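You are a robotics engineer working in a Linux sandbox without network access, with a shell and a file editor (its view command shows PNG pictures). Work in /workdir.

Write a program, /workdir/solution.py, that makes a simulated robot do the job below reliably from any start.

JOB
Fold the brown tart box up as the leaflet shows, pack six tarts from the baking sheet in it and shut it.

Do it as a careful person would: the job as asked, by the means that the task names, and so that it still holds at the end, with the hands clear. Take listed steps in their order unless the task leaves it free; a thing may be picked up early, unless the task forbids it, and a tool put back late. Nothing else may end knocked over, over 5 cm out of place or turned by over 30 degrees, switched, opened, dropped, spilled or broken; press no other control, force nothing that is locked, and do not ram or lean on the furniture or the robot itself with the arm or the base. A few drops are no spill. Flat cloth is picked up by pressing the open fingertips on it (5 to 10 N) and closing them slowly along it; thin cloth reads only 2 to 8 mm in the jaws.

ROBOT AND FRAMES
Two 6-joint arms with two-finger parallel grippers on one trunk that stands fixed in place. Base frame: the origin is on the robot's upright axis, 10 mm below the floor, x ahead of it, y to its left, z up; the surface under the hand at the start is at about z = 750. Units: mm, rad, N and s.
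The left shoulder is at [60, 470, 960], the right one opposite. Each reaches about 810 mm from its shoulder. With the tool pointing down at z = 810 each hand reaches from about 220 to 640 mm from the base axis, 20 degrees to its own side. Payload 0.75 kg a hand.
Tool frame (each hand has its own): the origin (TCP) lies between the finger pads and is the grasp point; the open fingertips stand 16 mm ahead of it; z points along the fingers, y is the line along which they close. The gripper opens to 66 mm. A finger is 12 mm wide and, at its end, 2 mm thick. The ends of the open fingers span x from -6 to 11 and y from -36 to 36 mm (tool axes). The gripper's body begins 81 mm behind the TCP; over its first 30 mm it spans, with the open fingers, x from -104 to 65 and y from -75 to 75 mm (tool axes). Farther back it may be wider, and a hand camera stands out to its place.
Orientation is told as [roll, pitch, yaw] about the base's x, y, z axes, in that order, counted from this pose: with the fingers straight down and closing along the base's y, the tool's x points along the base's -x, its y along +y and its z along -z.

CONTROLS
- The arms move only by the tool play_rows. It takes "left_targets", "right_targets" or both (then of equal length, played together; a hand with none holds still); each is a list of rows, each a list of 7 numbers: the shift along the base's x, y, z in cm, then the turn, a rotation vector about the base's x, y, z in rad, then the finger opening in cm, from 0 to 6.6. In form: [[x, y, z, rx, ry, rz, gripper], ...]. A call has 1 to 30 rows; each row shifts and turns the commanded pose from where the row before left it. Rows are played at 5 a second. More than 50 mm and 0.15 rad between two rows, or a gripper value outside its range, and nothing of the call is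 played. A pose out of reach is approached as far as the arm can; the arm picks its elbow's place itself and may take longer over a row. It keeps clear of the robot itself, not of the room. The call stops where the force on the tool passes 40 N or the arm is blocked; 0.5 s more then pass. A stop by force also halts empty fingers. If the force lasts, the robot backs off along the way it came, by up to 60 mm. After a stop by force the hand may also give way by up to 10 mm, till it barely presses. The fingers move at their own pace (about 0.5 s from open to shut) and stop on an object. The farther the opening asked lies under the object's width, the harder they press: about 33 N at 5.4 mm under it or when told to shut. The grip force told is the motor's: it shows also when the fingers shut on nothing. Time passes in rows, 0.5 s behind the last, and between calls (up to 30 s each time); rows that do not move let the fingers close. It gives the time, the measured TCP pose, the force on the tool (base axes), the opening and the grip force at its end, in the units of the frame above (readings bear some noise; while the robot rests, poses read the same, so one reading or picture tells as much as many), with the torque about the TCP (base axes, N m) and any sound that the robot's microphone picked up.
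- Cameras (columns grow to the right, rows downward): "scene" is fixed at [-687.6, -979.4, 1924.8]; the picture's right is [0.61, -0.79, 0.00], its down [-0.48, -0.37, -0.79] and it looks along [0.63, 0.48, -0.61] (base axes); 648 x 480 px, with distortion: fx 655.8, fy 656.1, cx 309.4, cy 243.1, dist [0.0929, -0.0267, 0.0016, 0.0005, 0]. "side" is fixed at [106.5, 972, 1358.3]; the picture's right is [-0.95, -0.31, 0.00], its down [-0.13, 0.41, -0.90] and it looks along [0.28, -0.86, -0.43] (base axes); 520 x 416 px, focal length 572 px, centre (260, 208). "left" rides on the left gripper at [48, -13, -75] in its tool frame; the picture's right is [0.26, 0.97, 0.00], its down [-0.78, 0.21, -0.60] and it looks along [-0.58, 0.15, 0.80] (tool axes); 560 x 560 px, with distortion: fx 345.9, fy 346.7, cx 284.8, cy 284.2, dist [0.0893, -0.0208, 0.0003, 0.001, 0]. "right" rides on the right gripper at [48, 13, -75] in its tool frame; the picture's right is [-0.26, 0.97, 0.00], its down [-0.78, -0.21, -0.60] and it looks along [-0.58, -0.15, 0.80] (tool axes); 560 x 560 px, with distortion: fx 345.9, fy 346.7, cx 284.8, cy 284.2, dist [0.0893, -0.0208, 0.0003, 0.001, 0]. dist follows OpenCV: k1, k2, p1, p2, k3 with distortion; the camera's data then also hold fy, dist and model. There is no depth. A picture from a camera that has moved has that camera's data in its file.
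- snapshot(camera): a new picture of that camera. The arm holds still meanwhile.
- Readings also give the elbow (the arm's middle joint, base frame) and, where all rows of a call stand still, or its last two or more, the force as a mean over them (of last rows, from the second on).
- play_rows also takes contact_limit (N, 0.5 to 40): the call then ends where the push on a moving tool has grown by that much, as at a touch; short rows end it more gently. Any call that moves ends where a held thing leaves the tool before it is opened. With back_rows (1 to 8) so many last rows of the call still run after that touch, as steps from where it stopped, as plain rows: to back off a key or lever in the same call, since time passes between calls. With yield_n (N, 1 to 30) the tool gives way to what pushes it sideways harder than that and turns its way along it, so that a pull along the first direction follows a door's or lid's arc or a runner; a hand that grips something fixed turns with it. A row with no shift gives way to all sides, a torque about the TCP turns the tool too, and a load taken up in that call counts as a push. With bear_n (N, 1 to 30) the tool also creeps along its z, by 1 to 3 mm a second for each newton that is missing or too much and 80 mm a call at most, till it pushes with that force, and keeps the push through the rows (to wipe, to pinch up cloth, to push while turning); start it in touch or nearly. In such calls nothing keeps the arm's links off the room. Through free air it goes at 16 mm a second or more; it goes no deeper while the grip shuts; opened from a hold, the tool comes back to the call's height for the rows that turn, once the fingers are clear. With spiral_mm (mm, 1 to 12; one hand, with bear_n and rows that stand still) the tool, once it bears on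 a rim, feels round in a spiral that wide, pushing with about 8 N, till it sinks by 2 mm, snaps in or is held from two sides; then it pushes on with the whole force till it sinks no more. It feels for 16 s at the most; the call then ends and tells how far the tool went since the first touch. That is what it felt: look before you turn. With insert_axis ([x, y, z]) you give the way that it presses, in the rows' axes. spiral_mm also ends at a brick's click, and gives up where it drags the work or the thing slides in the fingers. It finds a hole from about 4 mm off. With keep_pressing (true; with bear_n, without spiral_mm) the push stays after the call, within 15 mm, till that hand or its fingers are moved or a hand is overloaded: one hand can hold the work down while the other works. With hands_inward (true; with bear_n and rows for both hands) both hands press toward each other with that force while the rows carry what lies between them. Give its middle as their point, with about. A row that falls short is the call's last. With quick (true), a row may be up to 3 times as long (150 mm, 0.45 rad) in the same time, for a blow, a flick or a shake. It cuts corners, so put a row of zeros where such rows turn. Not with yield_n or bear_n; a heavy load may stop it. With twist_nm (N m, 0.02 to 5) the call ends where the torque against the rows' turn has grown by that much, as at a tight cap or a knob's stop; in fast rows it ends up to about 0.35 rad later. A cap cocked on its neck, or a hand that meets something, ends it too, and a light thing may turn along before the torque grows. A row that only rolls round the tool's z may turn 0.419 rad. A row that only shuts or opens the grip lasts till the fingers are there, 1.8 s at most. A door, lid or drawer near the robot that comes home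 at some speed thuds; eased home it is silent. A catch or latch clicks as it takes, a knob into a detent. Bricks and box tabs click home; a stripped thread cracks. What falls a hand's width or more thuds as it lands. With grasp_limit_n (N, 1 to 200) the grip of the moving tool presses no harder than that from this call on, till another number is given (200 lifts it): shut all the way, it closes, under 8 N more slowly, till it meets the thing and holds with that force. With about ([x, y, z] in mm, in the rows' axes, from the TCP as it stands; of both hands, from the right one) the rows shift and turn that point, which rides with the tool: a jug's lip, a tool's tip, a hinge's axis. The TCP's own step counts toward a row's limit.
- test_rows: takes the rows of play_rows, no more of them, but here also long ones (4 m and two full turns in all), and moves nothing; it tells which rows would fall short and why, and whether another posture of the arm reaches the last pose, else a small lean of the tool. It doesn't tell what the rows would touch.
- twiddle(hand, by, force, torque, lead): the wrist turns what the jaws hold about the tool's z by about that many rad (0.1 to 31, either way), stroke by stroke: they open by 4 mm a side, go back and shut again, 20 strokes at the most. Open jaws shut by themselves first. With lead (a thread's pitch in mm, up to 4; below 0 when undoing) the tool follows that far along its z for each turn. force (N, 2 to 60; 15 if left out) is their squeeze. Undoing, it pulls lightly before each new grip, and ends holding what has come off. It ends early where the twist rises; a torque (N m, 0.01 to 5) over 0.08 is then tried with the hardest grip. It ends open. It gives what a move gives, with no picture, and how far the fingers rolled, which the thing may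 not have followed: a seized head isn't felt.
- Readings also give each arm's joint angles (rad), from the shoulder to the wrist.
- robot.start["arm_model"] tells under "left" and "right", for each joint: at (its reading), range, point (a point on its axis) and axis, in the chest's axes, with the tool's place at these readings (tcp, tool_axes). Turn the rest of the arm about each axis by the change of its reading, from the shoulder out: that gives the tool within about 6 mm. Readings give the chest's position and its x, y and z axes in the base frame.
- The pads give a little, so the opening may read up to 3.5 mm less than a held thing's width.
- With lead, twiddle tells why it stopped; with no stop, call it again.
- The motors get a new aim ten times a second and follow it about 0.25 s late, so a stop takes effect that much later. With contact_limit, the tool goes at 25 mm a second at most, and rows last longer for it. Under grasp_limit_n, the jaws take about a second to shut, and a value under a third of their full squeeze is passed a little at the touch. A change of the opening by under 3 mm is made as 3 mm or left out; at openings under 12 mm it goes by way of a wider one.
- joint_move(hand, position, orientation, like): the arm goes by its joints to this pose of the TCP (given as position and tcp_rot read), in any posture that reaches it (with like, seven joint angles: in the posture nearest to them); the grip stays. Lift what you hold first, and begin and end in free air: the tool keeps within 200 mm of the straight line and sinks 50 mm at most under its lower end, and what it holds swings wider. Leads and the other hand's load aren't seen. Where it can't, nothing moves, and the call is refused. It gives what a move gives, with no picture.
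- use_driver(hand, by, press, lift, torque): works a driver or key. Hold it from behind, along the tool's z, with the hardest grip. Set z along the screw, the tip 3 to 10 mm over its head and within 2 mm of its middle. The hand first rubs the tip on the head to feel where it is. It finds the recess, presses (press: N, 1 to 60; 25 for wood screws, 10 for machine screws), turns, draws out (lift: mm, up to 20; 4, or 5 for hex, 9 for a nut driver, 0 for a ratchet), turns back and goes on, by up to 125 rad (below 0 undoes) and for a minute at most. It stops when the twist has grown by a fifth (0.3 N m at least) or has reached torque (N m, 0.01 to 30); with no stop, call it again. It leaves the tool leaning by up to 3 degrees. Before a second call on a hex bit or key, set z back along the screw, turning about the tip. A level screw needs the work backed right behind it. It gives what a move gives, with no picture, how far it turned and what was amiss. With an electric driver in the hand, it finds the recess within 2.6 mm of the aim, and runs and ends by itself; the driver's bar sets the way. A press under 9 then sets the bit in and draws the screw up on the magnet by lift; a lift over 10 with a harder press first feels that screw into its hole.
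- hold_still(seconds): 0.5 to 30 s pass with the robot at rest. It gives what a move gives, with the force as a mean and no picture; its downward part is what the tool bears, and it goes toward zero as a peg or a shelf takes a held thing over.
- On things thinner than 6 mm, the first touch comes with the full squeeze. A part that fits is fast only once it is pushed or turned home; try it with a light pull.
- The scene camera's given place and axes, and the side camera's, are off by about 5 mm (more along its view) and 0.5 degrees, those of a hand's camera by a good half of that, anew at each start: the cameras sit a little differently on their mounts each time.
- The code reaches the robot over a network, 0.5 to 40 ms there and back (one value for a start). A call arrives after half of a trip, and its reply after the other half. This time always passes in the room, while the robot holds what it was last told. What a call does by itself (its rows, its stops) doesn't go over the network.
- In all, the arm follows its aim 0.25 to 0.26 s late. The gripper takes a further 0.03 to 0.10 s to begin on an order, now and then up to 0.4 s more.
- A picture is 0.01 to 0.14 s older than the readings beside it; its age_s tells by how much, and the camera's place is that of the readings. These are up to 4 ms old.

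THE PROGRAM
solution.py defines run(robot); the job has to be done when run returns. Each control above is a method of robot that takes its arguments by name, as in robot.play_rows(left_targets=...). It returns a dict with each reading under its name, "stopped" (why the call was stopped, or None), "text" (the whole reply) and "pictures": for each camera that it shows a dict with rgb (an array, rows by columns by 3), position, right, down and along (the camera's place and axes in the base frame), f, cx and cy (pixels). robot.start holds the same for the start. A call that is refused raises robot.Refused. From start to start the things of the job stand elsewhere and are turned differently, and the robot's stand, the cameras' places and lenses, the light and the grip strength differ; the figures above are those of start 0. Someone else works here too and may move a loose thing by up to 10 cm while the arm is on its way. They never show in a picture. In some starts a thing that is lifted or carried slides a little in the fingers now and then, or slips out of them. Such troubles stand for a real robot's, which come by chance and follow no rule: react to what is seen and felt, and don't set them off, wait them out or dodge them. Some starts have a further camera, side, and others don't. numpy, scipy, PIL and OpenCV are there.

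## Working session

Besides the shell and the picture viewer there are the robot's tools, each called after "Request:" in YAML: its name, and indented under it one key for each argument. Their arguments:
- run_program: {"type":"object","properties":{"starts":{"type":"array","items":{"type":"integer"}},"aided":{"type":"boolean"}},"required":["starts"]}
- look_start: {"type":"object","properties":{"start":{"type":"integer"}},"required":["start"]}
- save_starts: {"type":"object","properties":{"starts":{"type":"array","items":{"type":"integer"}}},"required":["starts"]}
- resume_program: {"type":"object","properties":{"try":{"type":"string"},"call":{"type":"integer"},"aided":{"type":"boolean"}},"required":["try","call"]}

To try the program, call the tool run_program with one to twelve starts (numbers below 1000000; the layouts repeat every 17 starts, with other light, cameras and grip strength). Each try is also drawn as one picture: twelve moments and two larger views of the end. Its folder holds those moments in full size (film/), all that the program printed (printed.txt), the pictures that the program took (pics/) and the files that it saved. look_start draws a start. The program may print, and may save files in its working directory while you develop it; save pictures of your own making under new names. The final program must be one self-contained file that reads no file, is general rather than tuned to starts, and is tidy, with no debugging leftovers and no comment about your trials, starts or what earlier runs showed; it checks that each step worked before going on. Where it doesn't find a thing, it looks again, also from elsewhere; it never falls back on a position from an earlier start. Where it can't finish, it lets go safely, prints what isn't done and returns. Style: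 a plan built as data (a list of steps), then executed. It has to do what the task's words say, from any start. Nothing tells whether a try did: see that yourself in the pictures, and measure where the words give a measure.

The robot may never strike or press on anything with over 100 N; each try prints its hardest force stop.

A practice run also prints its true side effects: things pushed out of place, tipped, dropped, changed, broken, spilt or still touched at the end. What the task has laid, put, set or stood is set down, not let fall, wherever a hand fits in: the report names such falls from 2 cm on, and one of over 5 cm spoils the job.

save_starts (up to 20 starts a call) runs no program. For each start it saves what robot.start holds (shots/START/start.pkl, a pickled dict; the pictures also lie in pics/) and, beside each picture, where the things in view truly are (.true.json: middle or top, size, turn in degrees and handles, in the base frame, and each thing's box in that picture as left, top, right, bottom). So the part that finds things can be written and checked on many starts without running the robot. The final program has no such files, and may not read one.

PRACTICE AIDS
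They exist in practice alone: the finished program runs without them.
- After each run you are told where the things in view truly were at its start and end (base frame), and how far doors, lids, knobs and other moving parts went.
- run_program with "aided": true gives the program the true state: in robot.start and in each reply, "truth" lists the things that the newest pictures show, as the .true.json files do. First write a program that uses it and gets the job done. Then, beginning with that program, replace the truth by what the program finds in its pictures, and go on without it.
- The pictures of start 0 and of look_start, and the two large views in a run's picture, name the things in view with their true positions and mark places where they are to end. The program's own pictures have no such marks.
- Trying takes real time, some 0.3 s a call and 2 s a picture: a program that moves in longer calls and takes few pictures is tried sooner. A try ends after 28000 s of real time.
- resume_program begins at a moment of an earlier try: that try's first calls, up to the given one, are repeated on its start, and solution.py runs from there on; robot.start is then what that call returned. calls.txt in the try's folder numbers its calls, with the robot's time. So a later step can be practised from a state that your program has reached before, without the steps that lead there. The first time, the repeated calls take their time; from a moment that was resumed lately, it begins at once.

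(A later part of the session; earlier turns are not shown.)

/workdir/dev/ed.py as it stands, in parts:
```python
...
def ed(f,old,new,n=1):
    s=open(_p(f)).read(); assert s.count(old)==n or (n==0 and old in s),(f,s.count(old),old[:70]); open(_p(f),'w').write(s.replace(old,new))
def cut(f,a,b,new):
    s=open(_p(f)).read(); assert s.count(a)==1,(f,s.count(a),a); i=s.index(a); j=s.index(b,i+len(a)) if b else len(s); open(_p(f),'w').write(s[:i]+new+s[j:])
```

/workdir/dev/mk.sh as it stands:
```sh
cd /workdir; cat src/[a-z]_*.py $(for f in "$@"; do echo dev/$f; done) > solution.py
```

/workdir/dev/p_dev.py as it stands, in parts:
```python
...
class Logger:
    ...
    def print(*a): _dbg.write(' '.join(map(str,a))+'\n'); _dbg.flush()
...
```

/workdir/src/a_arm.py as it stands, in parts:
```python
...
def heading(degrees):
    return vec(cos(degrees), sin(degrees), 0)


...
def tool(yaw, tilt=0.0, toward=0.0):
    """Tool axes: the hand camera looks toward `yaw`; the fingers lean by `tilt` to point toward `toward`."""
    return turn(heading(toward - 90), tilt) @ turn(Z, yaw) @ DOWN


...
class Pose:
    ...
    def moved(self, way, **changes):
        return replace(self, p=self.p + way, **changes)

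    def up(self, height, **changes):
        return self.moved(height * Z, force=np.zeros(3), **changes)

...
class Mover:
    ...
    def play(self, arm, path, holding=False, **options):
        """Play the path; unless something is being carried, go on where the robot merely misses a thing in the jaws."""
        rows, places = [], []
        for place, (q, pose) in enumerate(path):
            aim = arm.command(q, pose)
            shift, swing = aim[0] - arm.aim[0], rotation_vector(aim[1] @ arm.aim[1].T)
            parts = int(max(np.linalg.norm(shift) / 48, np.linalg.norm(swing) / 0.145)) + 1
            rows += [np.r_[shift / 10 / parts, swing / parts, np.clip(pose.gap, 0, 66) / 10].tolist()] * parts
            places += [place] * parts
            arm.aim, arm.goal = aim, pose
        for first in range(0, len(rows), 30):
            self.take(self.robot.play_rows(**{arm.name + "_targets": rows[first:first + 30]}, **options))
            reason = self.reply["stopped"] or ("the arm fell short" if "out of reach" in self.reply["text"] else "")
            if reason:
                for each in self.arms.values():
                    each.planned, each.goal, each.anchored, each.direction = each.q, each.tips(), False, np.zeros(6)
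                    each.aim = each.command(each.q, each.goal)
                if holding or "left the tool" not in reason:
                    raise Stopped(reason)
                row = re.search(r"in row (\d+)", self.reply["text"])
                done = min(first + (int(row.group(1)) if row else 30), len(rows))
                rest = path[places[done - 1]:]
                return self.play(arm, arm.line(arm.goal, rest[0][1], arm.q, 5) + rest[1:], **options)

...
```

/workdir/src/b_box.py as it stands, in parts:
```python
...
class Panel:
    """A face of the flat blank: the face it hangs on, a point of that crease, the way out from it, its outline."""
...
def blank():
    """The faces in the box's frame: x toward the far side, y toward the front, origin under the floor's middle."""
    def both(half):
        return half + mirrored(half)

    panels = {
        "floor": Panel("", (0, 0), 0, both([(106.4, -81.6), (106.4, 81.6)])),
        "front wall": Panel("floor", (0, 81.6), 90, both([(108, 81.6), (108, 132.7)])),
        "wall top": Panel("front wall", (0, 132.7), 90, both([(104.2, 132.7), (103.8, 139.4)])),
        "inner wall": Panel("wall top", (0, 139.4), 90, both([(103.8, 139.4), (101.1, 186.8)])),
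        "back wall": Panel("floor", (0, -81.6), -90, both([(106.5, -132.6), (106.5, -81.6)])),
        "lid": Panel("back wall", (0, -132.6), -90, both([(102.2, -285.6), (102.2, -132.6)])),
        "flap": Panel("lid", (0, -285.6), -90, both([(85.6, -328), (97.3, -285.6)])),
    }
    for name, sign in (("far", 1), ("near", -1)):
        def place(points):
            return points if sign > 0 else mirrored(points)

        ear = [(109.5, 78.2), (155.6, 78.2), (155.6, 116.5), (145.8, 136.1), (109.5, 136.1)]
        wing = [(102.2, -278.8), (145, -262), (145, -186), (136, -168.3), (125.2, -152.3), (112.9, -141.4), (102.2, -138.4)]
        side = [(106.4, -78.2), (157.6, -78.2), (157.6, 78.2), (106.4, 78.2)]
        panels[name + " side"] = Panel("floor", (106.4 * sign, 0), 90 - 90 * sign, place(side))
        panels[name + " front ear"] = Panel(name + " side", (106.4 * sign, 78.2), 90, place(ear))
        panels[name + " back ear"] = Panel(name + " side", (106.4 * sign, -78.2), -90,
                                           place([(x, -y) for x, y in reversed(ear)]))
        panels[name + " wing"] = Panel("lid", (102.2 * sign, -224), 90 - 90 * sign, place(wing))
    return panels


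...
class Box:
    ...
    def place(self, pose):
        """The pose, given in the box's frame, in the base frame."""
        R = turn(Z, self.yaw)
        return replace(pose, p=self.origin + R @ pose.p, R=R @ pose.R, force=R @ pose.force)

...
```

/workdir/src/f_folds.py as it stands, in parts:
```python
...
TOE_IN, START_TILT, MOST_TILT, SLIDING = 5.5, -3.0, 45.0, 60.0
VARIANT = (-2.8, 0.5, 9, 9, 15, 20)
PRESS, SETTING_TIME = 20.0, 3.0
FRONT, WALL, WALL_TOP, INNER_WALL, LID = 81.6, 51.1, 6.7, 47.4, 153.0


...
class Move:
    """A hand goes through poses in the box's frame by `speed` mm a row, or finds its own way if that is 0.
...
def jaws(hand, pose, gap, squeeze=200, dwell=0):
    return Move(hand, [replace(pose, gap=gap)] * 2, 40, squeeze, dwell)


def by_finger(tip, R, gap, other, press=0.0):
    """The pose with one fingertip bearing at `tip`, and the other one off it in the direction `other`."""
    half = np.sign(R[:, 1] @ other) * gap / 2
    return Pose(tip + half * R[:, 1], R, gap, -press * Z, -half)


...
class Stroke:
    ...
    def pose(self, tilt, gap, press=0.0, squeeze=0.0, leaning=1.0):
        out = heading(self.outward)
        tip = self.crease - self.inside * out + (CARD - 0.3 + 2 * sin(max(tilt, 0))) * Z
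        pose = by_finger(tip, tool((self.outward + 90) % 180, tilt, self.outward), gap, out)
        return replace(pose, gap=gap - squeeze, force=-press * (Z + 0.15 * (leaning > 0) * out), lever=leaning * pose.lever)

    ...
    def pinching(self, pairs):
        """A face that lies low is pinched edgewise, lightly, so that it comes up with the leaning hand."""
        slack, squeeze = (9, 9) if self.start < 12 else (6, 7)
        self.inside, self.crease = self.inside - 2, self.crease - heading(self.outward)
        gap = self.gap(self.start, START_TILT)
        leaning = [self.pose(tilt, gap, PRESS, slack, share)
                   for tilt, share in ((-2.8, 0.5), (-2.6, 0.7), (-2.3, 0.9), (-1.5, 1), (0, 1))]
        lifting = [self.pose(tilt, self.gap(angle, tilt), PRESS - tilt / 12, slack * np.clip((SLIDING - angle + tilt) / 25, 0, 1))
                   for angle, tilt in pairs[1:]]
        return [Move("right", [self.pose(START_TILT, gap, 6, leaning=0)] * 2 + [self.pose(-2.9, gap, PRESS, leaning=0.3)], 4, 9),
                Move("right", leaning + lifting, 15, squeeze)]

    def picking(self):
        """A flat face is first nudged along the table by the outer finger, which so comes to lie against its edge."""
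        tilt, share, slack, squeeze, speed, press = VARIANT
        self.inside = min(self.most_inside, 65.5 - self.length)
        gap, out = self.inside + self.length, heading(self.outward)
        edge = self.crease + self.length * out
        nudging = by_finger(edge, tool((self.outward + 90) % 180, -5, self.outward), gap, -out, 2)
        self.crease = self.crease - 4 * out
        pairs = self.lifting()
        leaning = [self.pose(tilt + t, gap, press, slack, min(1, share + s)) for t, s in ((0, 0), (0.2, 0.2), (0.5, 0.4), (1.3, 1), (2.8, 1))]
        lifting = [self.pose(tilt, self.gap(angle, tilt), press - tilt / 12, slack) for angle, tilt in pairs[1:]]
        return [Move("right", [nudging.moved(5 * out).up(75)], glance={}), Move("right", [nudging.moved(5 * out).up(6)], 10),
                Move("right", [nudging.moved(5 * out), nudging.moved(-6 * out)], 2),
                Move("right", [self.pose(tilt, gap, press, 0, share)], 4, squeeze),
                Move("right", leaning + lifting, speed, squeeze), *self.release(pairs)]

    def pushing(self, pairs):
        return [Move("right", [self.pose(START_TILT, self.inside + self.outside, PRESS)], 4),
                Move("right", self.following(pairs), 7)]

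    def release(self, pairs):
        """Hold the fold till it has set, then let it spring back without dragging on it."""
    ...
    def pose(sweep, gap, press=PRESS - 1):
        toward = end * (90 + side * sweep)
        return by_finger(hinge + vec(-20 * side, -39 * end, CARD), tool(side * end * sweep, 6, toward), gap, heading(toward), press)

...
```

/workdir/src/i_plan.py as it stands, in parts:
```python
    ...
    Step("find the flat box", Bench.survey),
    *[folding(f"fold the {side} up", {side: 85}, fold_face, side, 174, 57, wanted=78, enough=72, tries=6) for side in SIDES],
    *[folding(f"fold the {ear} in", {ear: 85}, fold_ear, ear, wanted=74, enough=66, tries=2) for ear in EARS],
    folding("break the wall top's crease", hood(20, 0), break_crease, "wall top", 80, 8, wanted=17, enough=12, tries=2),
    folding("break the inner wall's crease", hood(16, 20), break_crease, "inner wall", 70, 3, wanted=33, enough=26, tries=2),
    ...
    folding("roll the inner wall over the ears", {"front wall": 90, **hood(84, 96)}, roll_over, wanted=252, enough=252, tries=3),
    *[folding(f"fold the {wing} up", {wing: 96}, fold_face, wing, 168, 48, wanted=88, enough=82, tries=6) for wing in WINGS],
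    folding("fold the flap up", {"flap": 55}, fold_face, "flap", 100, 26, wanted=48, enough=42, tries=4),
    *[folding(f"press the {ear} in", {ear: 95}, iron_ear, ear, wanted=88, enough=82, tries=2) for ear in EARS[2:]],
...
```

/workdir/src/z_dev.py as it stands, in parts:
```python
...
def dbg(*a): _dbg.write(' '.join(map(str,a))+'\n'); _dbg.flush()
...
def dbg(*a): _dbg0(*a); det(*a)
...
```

```bash
cd /workdir && cat src/e_bench.py; cat dev/r2.py dev/r3.py dev/r4.py dev/last.sh dev/det.sh dev/ed.py dev/S.py
```

```text
# ---------------------------------------------------------------- moving among things

def block(*spans):
    return np.array(list(itertools.product(*(np.linspace(a, b, int((b - a) / 40) + 2) for a, b in spans))))


HAND_BODY = np.r_[block((-30, 30), (-75, 75), (-151, -97)), block((-106, -40), (-22, 22), (-151, -104)),
                  block((40, 65), (-25, 25), (-111, -84)), block((-30, 30), (-32, 32), (-246, -190))]


def hand_points(pose):
    return pose.p + np.r_[HAND_BODY, finger(pose.gap, 1, step=36), finger(pose.gap, -1, step=36)] @ pose.R.T


def aimed(place, target, yaw):
    """An open hand at the place whose camera has the target in clear view."""
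    way = unit(target - 50 * heading(yaw) - place)
    return Pose(place, tool(yaw, np.degrees(np.arccos(-way[2])), np.degrees(np.arctan2(way[1], way[0]))), 66)


class Bench(Mover):
    """The robot at its table: it knows the room and the box, and finds ways clear of them."""

    def __init__(self, robot):
        super().__init__(robot)
        self.left, self.right = self.arms["left"], self.arms["right"]
        self.room, self.box, self.first_views = Room(745.0), None, {}
        for arm in self.arms.values():
            picture = self.robot.snapshot(camera=arm.name)["pictures"][arm.name]
            arm.find_mount(picture)
            self.first_views[arm.name] = View(picture, arm)
            self.anchor(arm)

    def other(self, arm):
        return self.left if arm is self.right else self.right

    def clearance(self, arm, q, gap):
        """How far the hand is from the things on the table and from the robot's own deck."""
        _, _, tcp, R = arm.links(q)
        as_read = hand_points(Pose(tcp + TCP_TO_TIPS * R[:, 2], R, gap))
        return min(self.room.clearance(hand_points(replace(arm.tips(q), gap=gap))),
                   np.maximum(as_read[:, 0] - ROBOT_FRONT, as_read[:, 2] - ROBOT_DECK).min(),
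                   np.maximum(np.hypot(*(as_read - arm.shoulder).T[:2]) - 105, as_read[:, 2] - 1030).min())

    def free_air(self, arm, q):
        points = hand_points(arm.tips(q))
        gaps = [self.clearance(arm, q, arm.gap), points[:, 2].min() - self.room.level - 10,
                cdist(points, hand_points(self.other(arm).tips())).min() - 20]
        if self.box:
            card = self.box.cloud()
            gaps.append(np.maximum(cdist(points[:, :2], card[:, :2]) - 20, points[:, 2:] - card[:, 2]).min())
        return min(gaps)

    def travel(self, arm, pose, near=USUAL_POSTURE):
        """Go to the pose by the joints, with the arm raised on the way as far as is needed."""
        if not arm.anchored:
            self.anchor(arm)
        start, goal = arm.planned, arm.solve(pose, near)
        wanted = min(25, self.free_air(arm, start), self.free_air(arm, goal)) - 3
        routes = []
        for lift in (0, 0.1, 0.2, 0.35, 0.5):
            raised = [np.clip(q - lift * vec(0, 1, 0.3, 0, 0, 0), *JOINT_RANGE.T) for q in (start, goal)] if lift else []
            route = [start, *raised, goal]
            room = min(self.free_air(arm, q) for a, b in zip(route, route[1:])
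                       for q in np.linspace(a, b, int(np.abs(b - a) @ [12, 12, 10, 4, 4, 2]) + 2))
            routes.append((room, -lift, route))
            if room >= wanted:
                break
        self.swing(arm, max(routes)[2], pose)

    def park(self, arm):
        pose = Pose(vec(300, -400 * arm.side, self.room.level + 260), tool(20 * arm.side), 66)
        if np.linalg.norm(arm.goal.p - pose.p) > 40:
            self.travel(arm, pose)

    def back_off(self):
        """Let go, and lift both hands clear of whatever they are at."""
        for _, arm in itertools.product(range(4), (self.right, self.left)):
            here = arm.tips()
            if here.p[2] < self.room.level + 170:
                eased = here.up(4, gap=min(arm.gap + 8, 66))
                clear = eased.back(45).up(15)
                with contextlib.suppress(Stopped, Unreachable):
                    self.glide(arm, eased, clear, clear.up(max(self.room.level + 190 - clear.p[2], 0)), speed=10, grasp_limit_n=200)

    def picture(self, arm):
        self.take(self.robot.hold_still(seconds=0.5))
        return View(self.robot.snapshot(camera=arm.name)["pictures"][arm.name], arm)

    def views_from(self, arm, poses):
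        for pose in poses:
            try:
                self.travel(arm, pose)
                yield self.picture(arm)
            except Stopped:
                self.back_off()

    def foreseen(self, arm, pose):
        """The edges of the box that the camera would have in view from the pose."""
        view = copy.copy(self.first_views[arm.name])
        view.eye, view.axes = arm.camera(arm.solve(pose, USUAL_POSTURE))
        return view.edges(self.box, 1)

    def comfortable(self, arm, pose):
        try:
            q = arm.solve(pose, USUAL_POSTURE)
        except Unreachable:
            return False
        return arm.ease(q) > 10 and self.free_air(arm, q) > 20

    # ------------------------------------------------------------ the first look round

    def overviews(self, arm):
        places = {"right": ((230, -250, 0), (330, -520, 80), (240, -480, 0), (370, -90, -90), (260, -60, 10)),
                  "left": ((330, 420, -70), (250, 300, 0), (270, 100, 0), (400, 120, 50))}
        return [Pose(vec(x, y, self.room.level + 290), tool(yaw), 66) for x, y, yaw in places[arm.name]]

    def calibration_poses(self, arm, count):
        """Poses as unlike each other as can be, from which much of the blank's outline is seen."""
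        options = []
        for x, y, height, yaw in itertools.product((250, 340, 430), range(-550, 351, 100), (130, 250), range(-135, 136, 45)):
            place = vec(x, y, self.room.level + height)
            along = np.clip(0.6 * self.box.local(place)[1], -200, 90)
            pose = aimed(place, self.box.origin + along * heading(self.box.yaw + 90), yaw)
            if pose.R[2, 2] < -cos(48) and self.comfortable(arm, pose):
                q = arm.solve(pose, USUAL_POSTURE)
                if abs(q[3]) < 1.6 and abs(q[5]) < 2.2 and looseness(self.foreseen(arm, pose).slope).trace() < 2.5:
                    options.append((q * [3, 1.5, 1.5, 1.5, 1.5, 1], pose))
        chosen = options[:1]
        while len(chosen) < min(count, len(options)):
            chosen.append(max(options, key=lambda option: min(np.linalg.norm(option[0] - q) for q, _ in chosen)))
        return [pose for _, pose in sorted(chosen, key=lambda option: option[0][5])]

    def find_blank(self, views):
        """The best of the places at which the pictures may show the flat blank."""
        places = [(merit(place, [view]), place) for view in views
                  for place in likely_places(Box(vec(350, -200, self.room.level), 0), view) if sight_blank(view, place)]
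        if not places:
            raise Failed("the flat box is not to be seen")
        return max(places, key=lambda place: place[0])[1]

    def survey(self):
        """Find the blank, calibrate both arms on its outline, and map the table."""
        views, sightings, self.box = [], [], None
        for arm in (self.right, self.left):
            self.park(self.other(arm))
            first = list(self.views_from(arm, self.overviews(arm)))
            self.box = self.box or self.find_blank(first)
            for view in itertools.chain(first, self.views_from(arm, self.calibration_poses(arm, 9))):
                views.append(view)
                if sighting := sight_blank(view, self.box):
                    sightings.append(sighting)
                    self.box, _ = calibrate(self.arms, self.box, sightings)
        for reach in (12, 4):
            sightings = [sighting for view in views if (sighting := sight_blank(view, self.box, reach))]
            self.box, misfits = calibrate(self.arms, self.box, sightings)
        dbg('survey', self.box.origin, round(self.box.yaw, 1), [sum(s.view.arm is a for s in sightings) for a in (self.right, self.left)], np.sort(misfits)[-4:])  # DEV
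        if min(sum(each.view.arm is arm for each in sightings) for arm in self.arms.values()) < 6 or misfits.max() > 15:
            raise Failed("the pictures of the flat box do not agree")
        for view in views:
            view.eye, view.axes = view.arm.camera(view.q)
        room = Room(self.box.origin[2])
        room.chart(views, self.box)
        self.room = room
def run(robot): dev_run(robot,6)
def run(robot):
    PLAN[3:]=[folding(n,{n:25},fold_face,n,100,48,wanted=10,enough=-9,tries=2) for n in ('far wing','near wing','flap')]+[folding('c2',hood(20,0),break_crease,'wall top',80,8,wanted=7,enough=-9,tries=2)]
    dev_run(robot)
def trial(m,name,squeeze,lean,press,tilts,share=.6,yaw=0,slack=9):
    a=m.right; P=PANELS[name]; k=Stroke(P.crease,P.outward,P.length,0,48); k.inside=65.5-k.length; gap=65.5; out=heading(k.outward); edge=k.crease+k.length*out
    def adj(p):
        R=turn(Z,yaw); return replace(p,p=edge+R@(p.p-edge)-6*abs(sin(lean))*p.R[:,2],R=R@p.R@turn(Y,lean))
    def go(*ps,**kw): m.glide(a,*[m.box.place(adj(p)) for p in ps],**kw)
    n=by_finger(edge,tool((k.outward+90)%180,-5,k.outward),gap,-out,2); k.crease=k.crease-1*out
    m.travel(a,m.box.place(n.moved(5*out).up(75))); m.glance(a,{}); go(n.moved(5*out).up(6),speed=10,grasp_limit_n=200); go(n.moved(5*out),n.moved(-6*out),speed=2)
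    o=[]
    def rec():
        t=a.tips(); A=m.box.local(t.p+np.sign(a.goal.lever)*a.gap/2*t.R[:,1]); o.append(f"{np.degrees(np.arcsin(-np.sign(a.goal.lever)*t.R[2,1])):.0f}>{m.robot.truth[name]['now']:.0f} g{a.gap:.0f}/{a.grip:.0f} z{A[2]:.1f} F{a.force[2]:.0f}")
    go(k.pose(-2.8,gap,press,0,share),speed=4,grasp_limit_n=squeeze); go(*[k.pose(-2.8,gap,press,slack,share)]*2,speed=15); rec()
    for t in tilts: go(k.pose(t,gap-1,press,slack),speed=5); rec()
    go(k.pose(0,gap,5,slack),speed=10); go(k.pose(0,66).moved(3*out).up(20),speed=8); dbg(name,squeeze,lean,yaw,press,'|',' | '.join(o))
def exp(m):
    m.park(m.left)
    trial(m,'far side',13,0,20,(8,16,22,28,34,40),slack=14,share=.85)
    trial(m,'far wing',13,0,20,(8,16,22,28,34,40),slack=14,share=.85)
    trial(m,'flap',13,0,20,(8,16,22,28,34,40),slack=14,share=.85)
def run(robot):
    PLAN[1:]=[Step('x',exp)]; dev_run(robot)
cd /workdir; date +%H:%M; n=${1:-$(ls runs | tail -1 | cut -c1-3)}; for d in runs/${n}*; do echo "== ${d#runs/}"; cat $d/dbg.txt | tr -s ' ' | sed 's/\.0,/,/g; s/\.0\]/]/g; s/\. / /g; s/\.\]/]/g; s/\[ /[/g'; done
# det.sh run from_call to_call
awk -v a=$2 -v b=$3 '{ if (match($0,/#[0-9]+/)) n=substr($0,RSTART+1,RLENGTH-1)+0; if (n>=a && n<=b) print }' /workdir/runs/$1/det.txt | tr -s ' ' | sed 's/\.0,/,/g; s/\.0\]/]/g; s/\. / /g; s/\.\]/]/g; s/\[ /[/g; s/-0 /0 /g; s/-0\]/0]/g' | cut -c1-150
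"""ed(file, old, new): exact replacement that must match once; cut(file, start, end, new)"""
import glob
def _p(f): return glob.glob(f'/workdir/src/{f}_*.py')[0] if len(f)==1 else '/workdir/'+f
def ed(f,old,new,n=1):
    s=open(_p(f)).read(); assert s.count(old)==n or (n==0 and old in s),(f,s.count(old),old[:70]); open(_p(f),'w').write(s.replace(old,new))
def cut(f,a,b,new):
    s=open(_p(f)).read(); assert s.count(a)==1,(f,s.count(a),a); i=s.index(a); j=s.index(b,i+len(a)) if b else len(s); open(_p(f),'w').write(s[:i]+new+s[j:])
"""loads src/*.py into this module for offline tests"""
import sys,glob,time; sys.path.insert(0,'/workdir/dev')
for _f in sorted(glob.glob('/workdir/src/[a-y]_*.py')): exec(compile(open(_f).read(),_f,'exec'))
from lp import *
np.set_printoptions(precision=2,suppress=True,linewidth=200)
def short(n):
    if not n.startswith('brown'): return n
    return n[15:].replace('left','far').replace('right','near').replace('lid ','') or 'floor'
def abbr(k): return {'front wall':'c1','wall top':'c2','inner wall':'c3','back wall':'c4'}.get(k) or (''.join(w[0] for w in k.split()).upper() if ' ' in k else k)
def true_box(T,z):
    b=T['floor']; box=Box(vec(*b['centre'][:2],z),b['yaw']%360-180)
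    for k in PANELS: box.angles[k]=T.get(k,{}).get('now',0.0)
    return box
def draw(v,box,reach=2.5):
    im=np.ascontiguousarray(v.lens['rgb']).copy(); im[v.hidden>0]=im[v.hidden>0]*.7+(0,0,70)
    for c in box.corners().values():
        P=np.concatenate([np.linspace(a,b,8) for a,b in zip(c,np.roll(c,-1,0))]); cv2.polylines(im,[(v.project(P)*16).astype(np.int32)],True,(255,0,255),1,cv2.LINE_AA,4)
    return im
def views_of(d,upto=None):
    L=readlog(d); st=L[0][2]; arms={h:Arm(h) for h in HANDS}; V=[]; T={}
    for h,a in arms.items(): a.read(st); a.find_mount(st['pictures'][h])
    for i,(n,kw,o) in enumerate(L[:upto]):
        for t in o.get('truth',[]): T[short(t['name'])]=t
        if n!='snapshot':
            for a in arms.values(): a.read(o)
        elif i>4 and kw['camera'] in HANDS: a=arms[kw['camera']]; v=View(pic(o['pictures'][a.name]),a); v.i=i; v.T=dict(T); v.truth=o.get('truth',[]); V.append(v)
    return arms,V
def surveyed(d):
    """arms, views, box of a run's survey (cached calibration)"""
    arms,V=views_of(d,75); V=V[:27]; f=f'/tmp/cal_{d}.pkl'
    try: E,o,y=pickle.load(open(f,'rb')); box=Box(o,y)
    except Exception:
        T=V[0].T; box=true_box(T,T['floor']['foot_top_z'][0]); S_=[]
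        for v in V:
            if g:=sight_blank(v,box): S_.append(g); box,m=calibrate(arms,box,S_)
        for r in (12,4): box,m=calibrate(arms,box,[g for v in V if (g:=sight_blank(v,box,r))])
        E={h:a.errors for h,a in arms.items()}; pickle.dump((E,box.origin,box.yaw),open(f,'wb'))
    for h in HANDS: arms[h].errors[:]=E[h]
    for v in V: v.eye,v.axes=v.arm.camera(v.q)
    return arms,V,box
SURVEYS=['057_start6']+[f'058_start{s}' for s in (2,4,8,9,10,13,15,16)]
def dbg(*a): print(*a)
class FakeRobot:
    def __init__(s,d): s.start=readlog(d)[0][2]; s.n=0; s.truth={}
    def snapshot(s,camera): return {'pictures':{camera:pic(s.start['pictures'][camera])}}
    def joint_move(s,**k): return s.start
def offline(d,k=None,cls=None):
    m=(cls or Folder)(FakeRobot(d))
    if k is None:
        arms,V,m.box=surveyed(d); m.room=Room(m.box.origin[2]); _,m.room.from_leaflet,m.room.from_sheet,m.room.from_edge=pickle.load(open(f'/tmp/room_{d}.pkl','rb'))
        for h in HANDS: m.arms[h].errors[:]=arms[h].errors
    else:
        S=pickle.load(open(f'/workdir/runs/{d}/state{k}.pkl','rb')); m.S=S
        m.box=Box(*S['box']); m.room=Room(S['room']['level']); vars(m.room).update({a:np.float32(b) if a[:4]=='from' else b for a,b in S['room'].items()})
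        for h,a in m.arms.items(): a.errors[:],a.lag,a.lag_covariance=S['arms'][h]
    for a in m.arms.values(): a.q=a.solve(Pose(vec(300,-400*a.side,m.room.level+260),tool(20*a.side),66),USUAL_POSTURE)
    return m
```

```bash
cd /workdir/dev && python3 - <<'E'
from ed import *
ed('f','VARIANT = (-2.8, 0.5, 9, 9, 15, 20)\n','')
cut('f','        tilt, share, slack, squeeze, speed, press = VARIANT','    def pushing','''        slack, squeeze = 12, 11
        self.inside = min(self.most_inside, 65.5 - self.length)
        gap, out = self.inside + self.length, heading(self.outward)
        nudging = by_finger(self.crease + self.length * out + 0.5 * Z, tool((self.outward + 90) % 180, -5, self.outward), gap, -out)
        self.crease = self.crease - 4 * out
        pairs = self.lifting()
        leaning = [self.pose(tilt, gap, PRESS, slack, share) for tilt, share in LEANING_OVER]
        lifting = [self.pose(tilt, self.gap(angle, tilt), PRESS - tilt / 12, slack) for angle, tilt in pairs[1:]]
        return [Move("right", [nudging.moved(5 * out).up(75)], glance={}), Move("right", [nudging.moved(5 * out).up(6)], 10),
                Move("right", [nudging.moved(5 * out), nudging.moved(-6 * out)], 2),
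                Move("right", [replace(leaning[0], gap=gap)], 4, squeeze), jaws("right", leaning[0], gap - slack, squeeze),
                Move("right", leaning[1:] + lifting, 15, squeeze), *self.release(pairs)]

''')
ed('f','''        leaning = [self.pose(tilt, gap, PRESS, slack, share)
                   for tilt, share in ((-2.8, 0.5), (-2.6, 0.7), (-2.3, 0.9), (-1.5, 1), (0, 1))]
''','''        leaning = [self.pose(tilt, gap, PRESS, slack, share) for tilt, share in LEANING_OVER]
''')
ed('f','PRESS, SETTING_TIME = 20.0, 3.0\n','PRESS, SETTING_TIME = 20.0, 3.0\nLEANING_OVER = ((-2.8, 0.55), (-2.6, 0.7), (-2.3, 0.9), (-1.5, 1), (0, 1))\n')
ed('b','Panel("floor", (106.4 * sign, 0), 90 - 90 * sign, place(side))','Panel("floor", (106.4 * sign, 20 - 20 * sign), 90 - 90 * sign, place(side))')
ed('i','wanted=78, enough=72, tries=6','wanted=78, enough=72, tries=8')
ed('i','wanted=88, enough=82, tries=6','wanted=88, enough=82, tries=8')
ed('i','wanted=48, enough=42, tries=4','wanted=48, enough=42, tries=7')
ed('i','wanted=17, enough=12, tries=2','wanted=17, enough=12, tries=5')
E
cat > sum.py <<'E'
"""sum.py [NNN] [from [to]]: one line per step"""
import sys,glob,re,os
n=sys.argv[1] if len(sys.argv)>1 and sys.argv[1]!='-' else sorted(os.listdir('/workdir/runs'))[-1][:3]
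lo=int(sys.argv[2]) if len(sys.argv)>2 else 0; hi=int(sys.argv[3]) if len(sys.argv)>3 else 99
for d in sorted(glob.glob(f'/workdir/runs/{n}*')):
    print('==',d[14:]); out=[]; k=-1
    for l in open(d+'/dbg.txt'):
        l=re.sub(r' +',' ',l.strip())
        if m:=re.match(r'-- (\d+) .* #(\d+) t=(\d+)',l):
            k=int(m[1])
            if lo<=k<=hi: out.append(f'\n{k}#{m[2]}:')
            continue
        if not lo<=k<=hi and not l.startswith(('end','FAILED')): continue
        if m:=re.match(r'#(\d+) look \[(.*?)\] (-?\d+) (\d+)/(\d+) ?(?:off \[ ?(\S+) (\S+) ?\] (\S+))?(.*)',l):
            s=m[9].strip(); s=re.sub(r'(\w+)=(-?\d+)\((-?\d+)\)',lambda x:f'{x[1]}={x[3]}' if abs(int(x[2])-int(x[3]))<4 else x[0],s)
            if m[6] and (max(abs(float(m[6])),abs(float(m[7])))>2.5 or abs(float(m[8]))>1.5): s+=f' OFF({m[6]},{m[7]},{m[8]})'
            if int(m[4])<.65*int(m[5]): s+=f' {m[4]}/{m[5]}'
            out.append(s+';')
        elif l.startswith('glance'):
            m=re.search(r'(\d+)/(\d+)',l)
            if int(m[1])<.3*int(m[2])-3: out.append('gl'+m[0])
        elif m:=re.match(r'place (\S+) -> (\S+) \[ ?(\S+) (\S+) ?\] (\S+) (\w+)',l): out.append(f'mv({m[1]}>{m[2]} {float(m[3]):.0f},{float(m[4]):.0f},{m[5]})' if m[6]=='True' else f'stay({m[1]})')
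        elif 'TEXT' in l:
            m=re.search(r'(\d+(?:\.\d)?) N',l); c=l.split()[0]
            if 'left the tool' in l: continue
            out.append(f'{c}!{m[1]}N' if m and 'stop' in l else f'{c} '+l.split('TEXT')[1].strip()[:40])
        elif l.startswith('!!'): out.append('BACK' if 'force' in l else 'BACK'+l[20:45])
        else: out.append(l)
    print(' '.join(out).strip())
E
cd .. && echo 'def run(robot): dev_run(robot)' > dev/r2.py && sh dev/mk.sh r2.py && python3 -c "import solution" && rm -f dbg.txt det.txt
```

```text
(no output)
```

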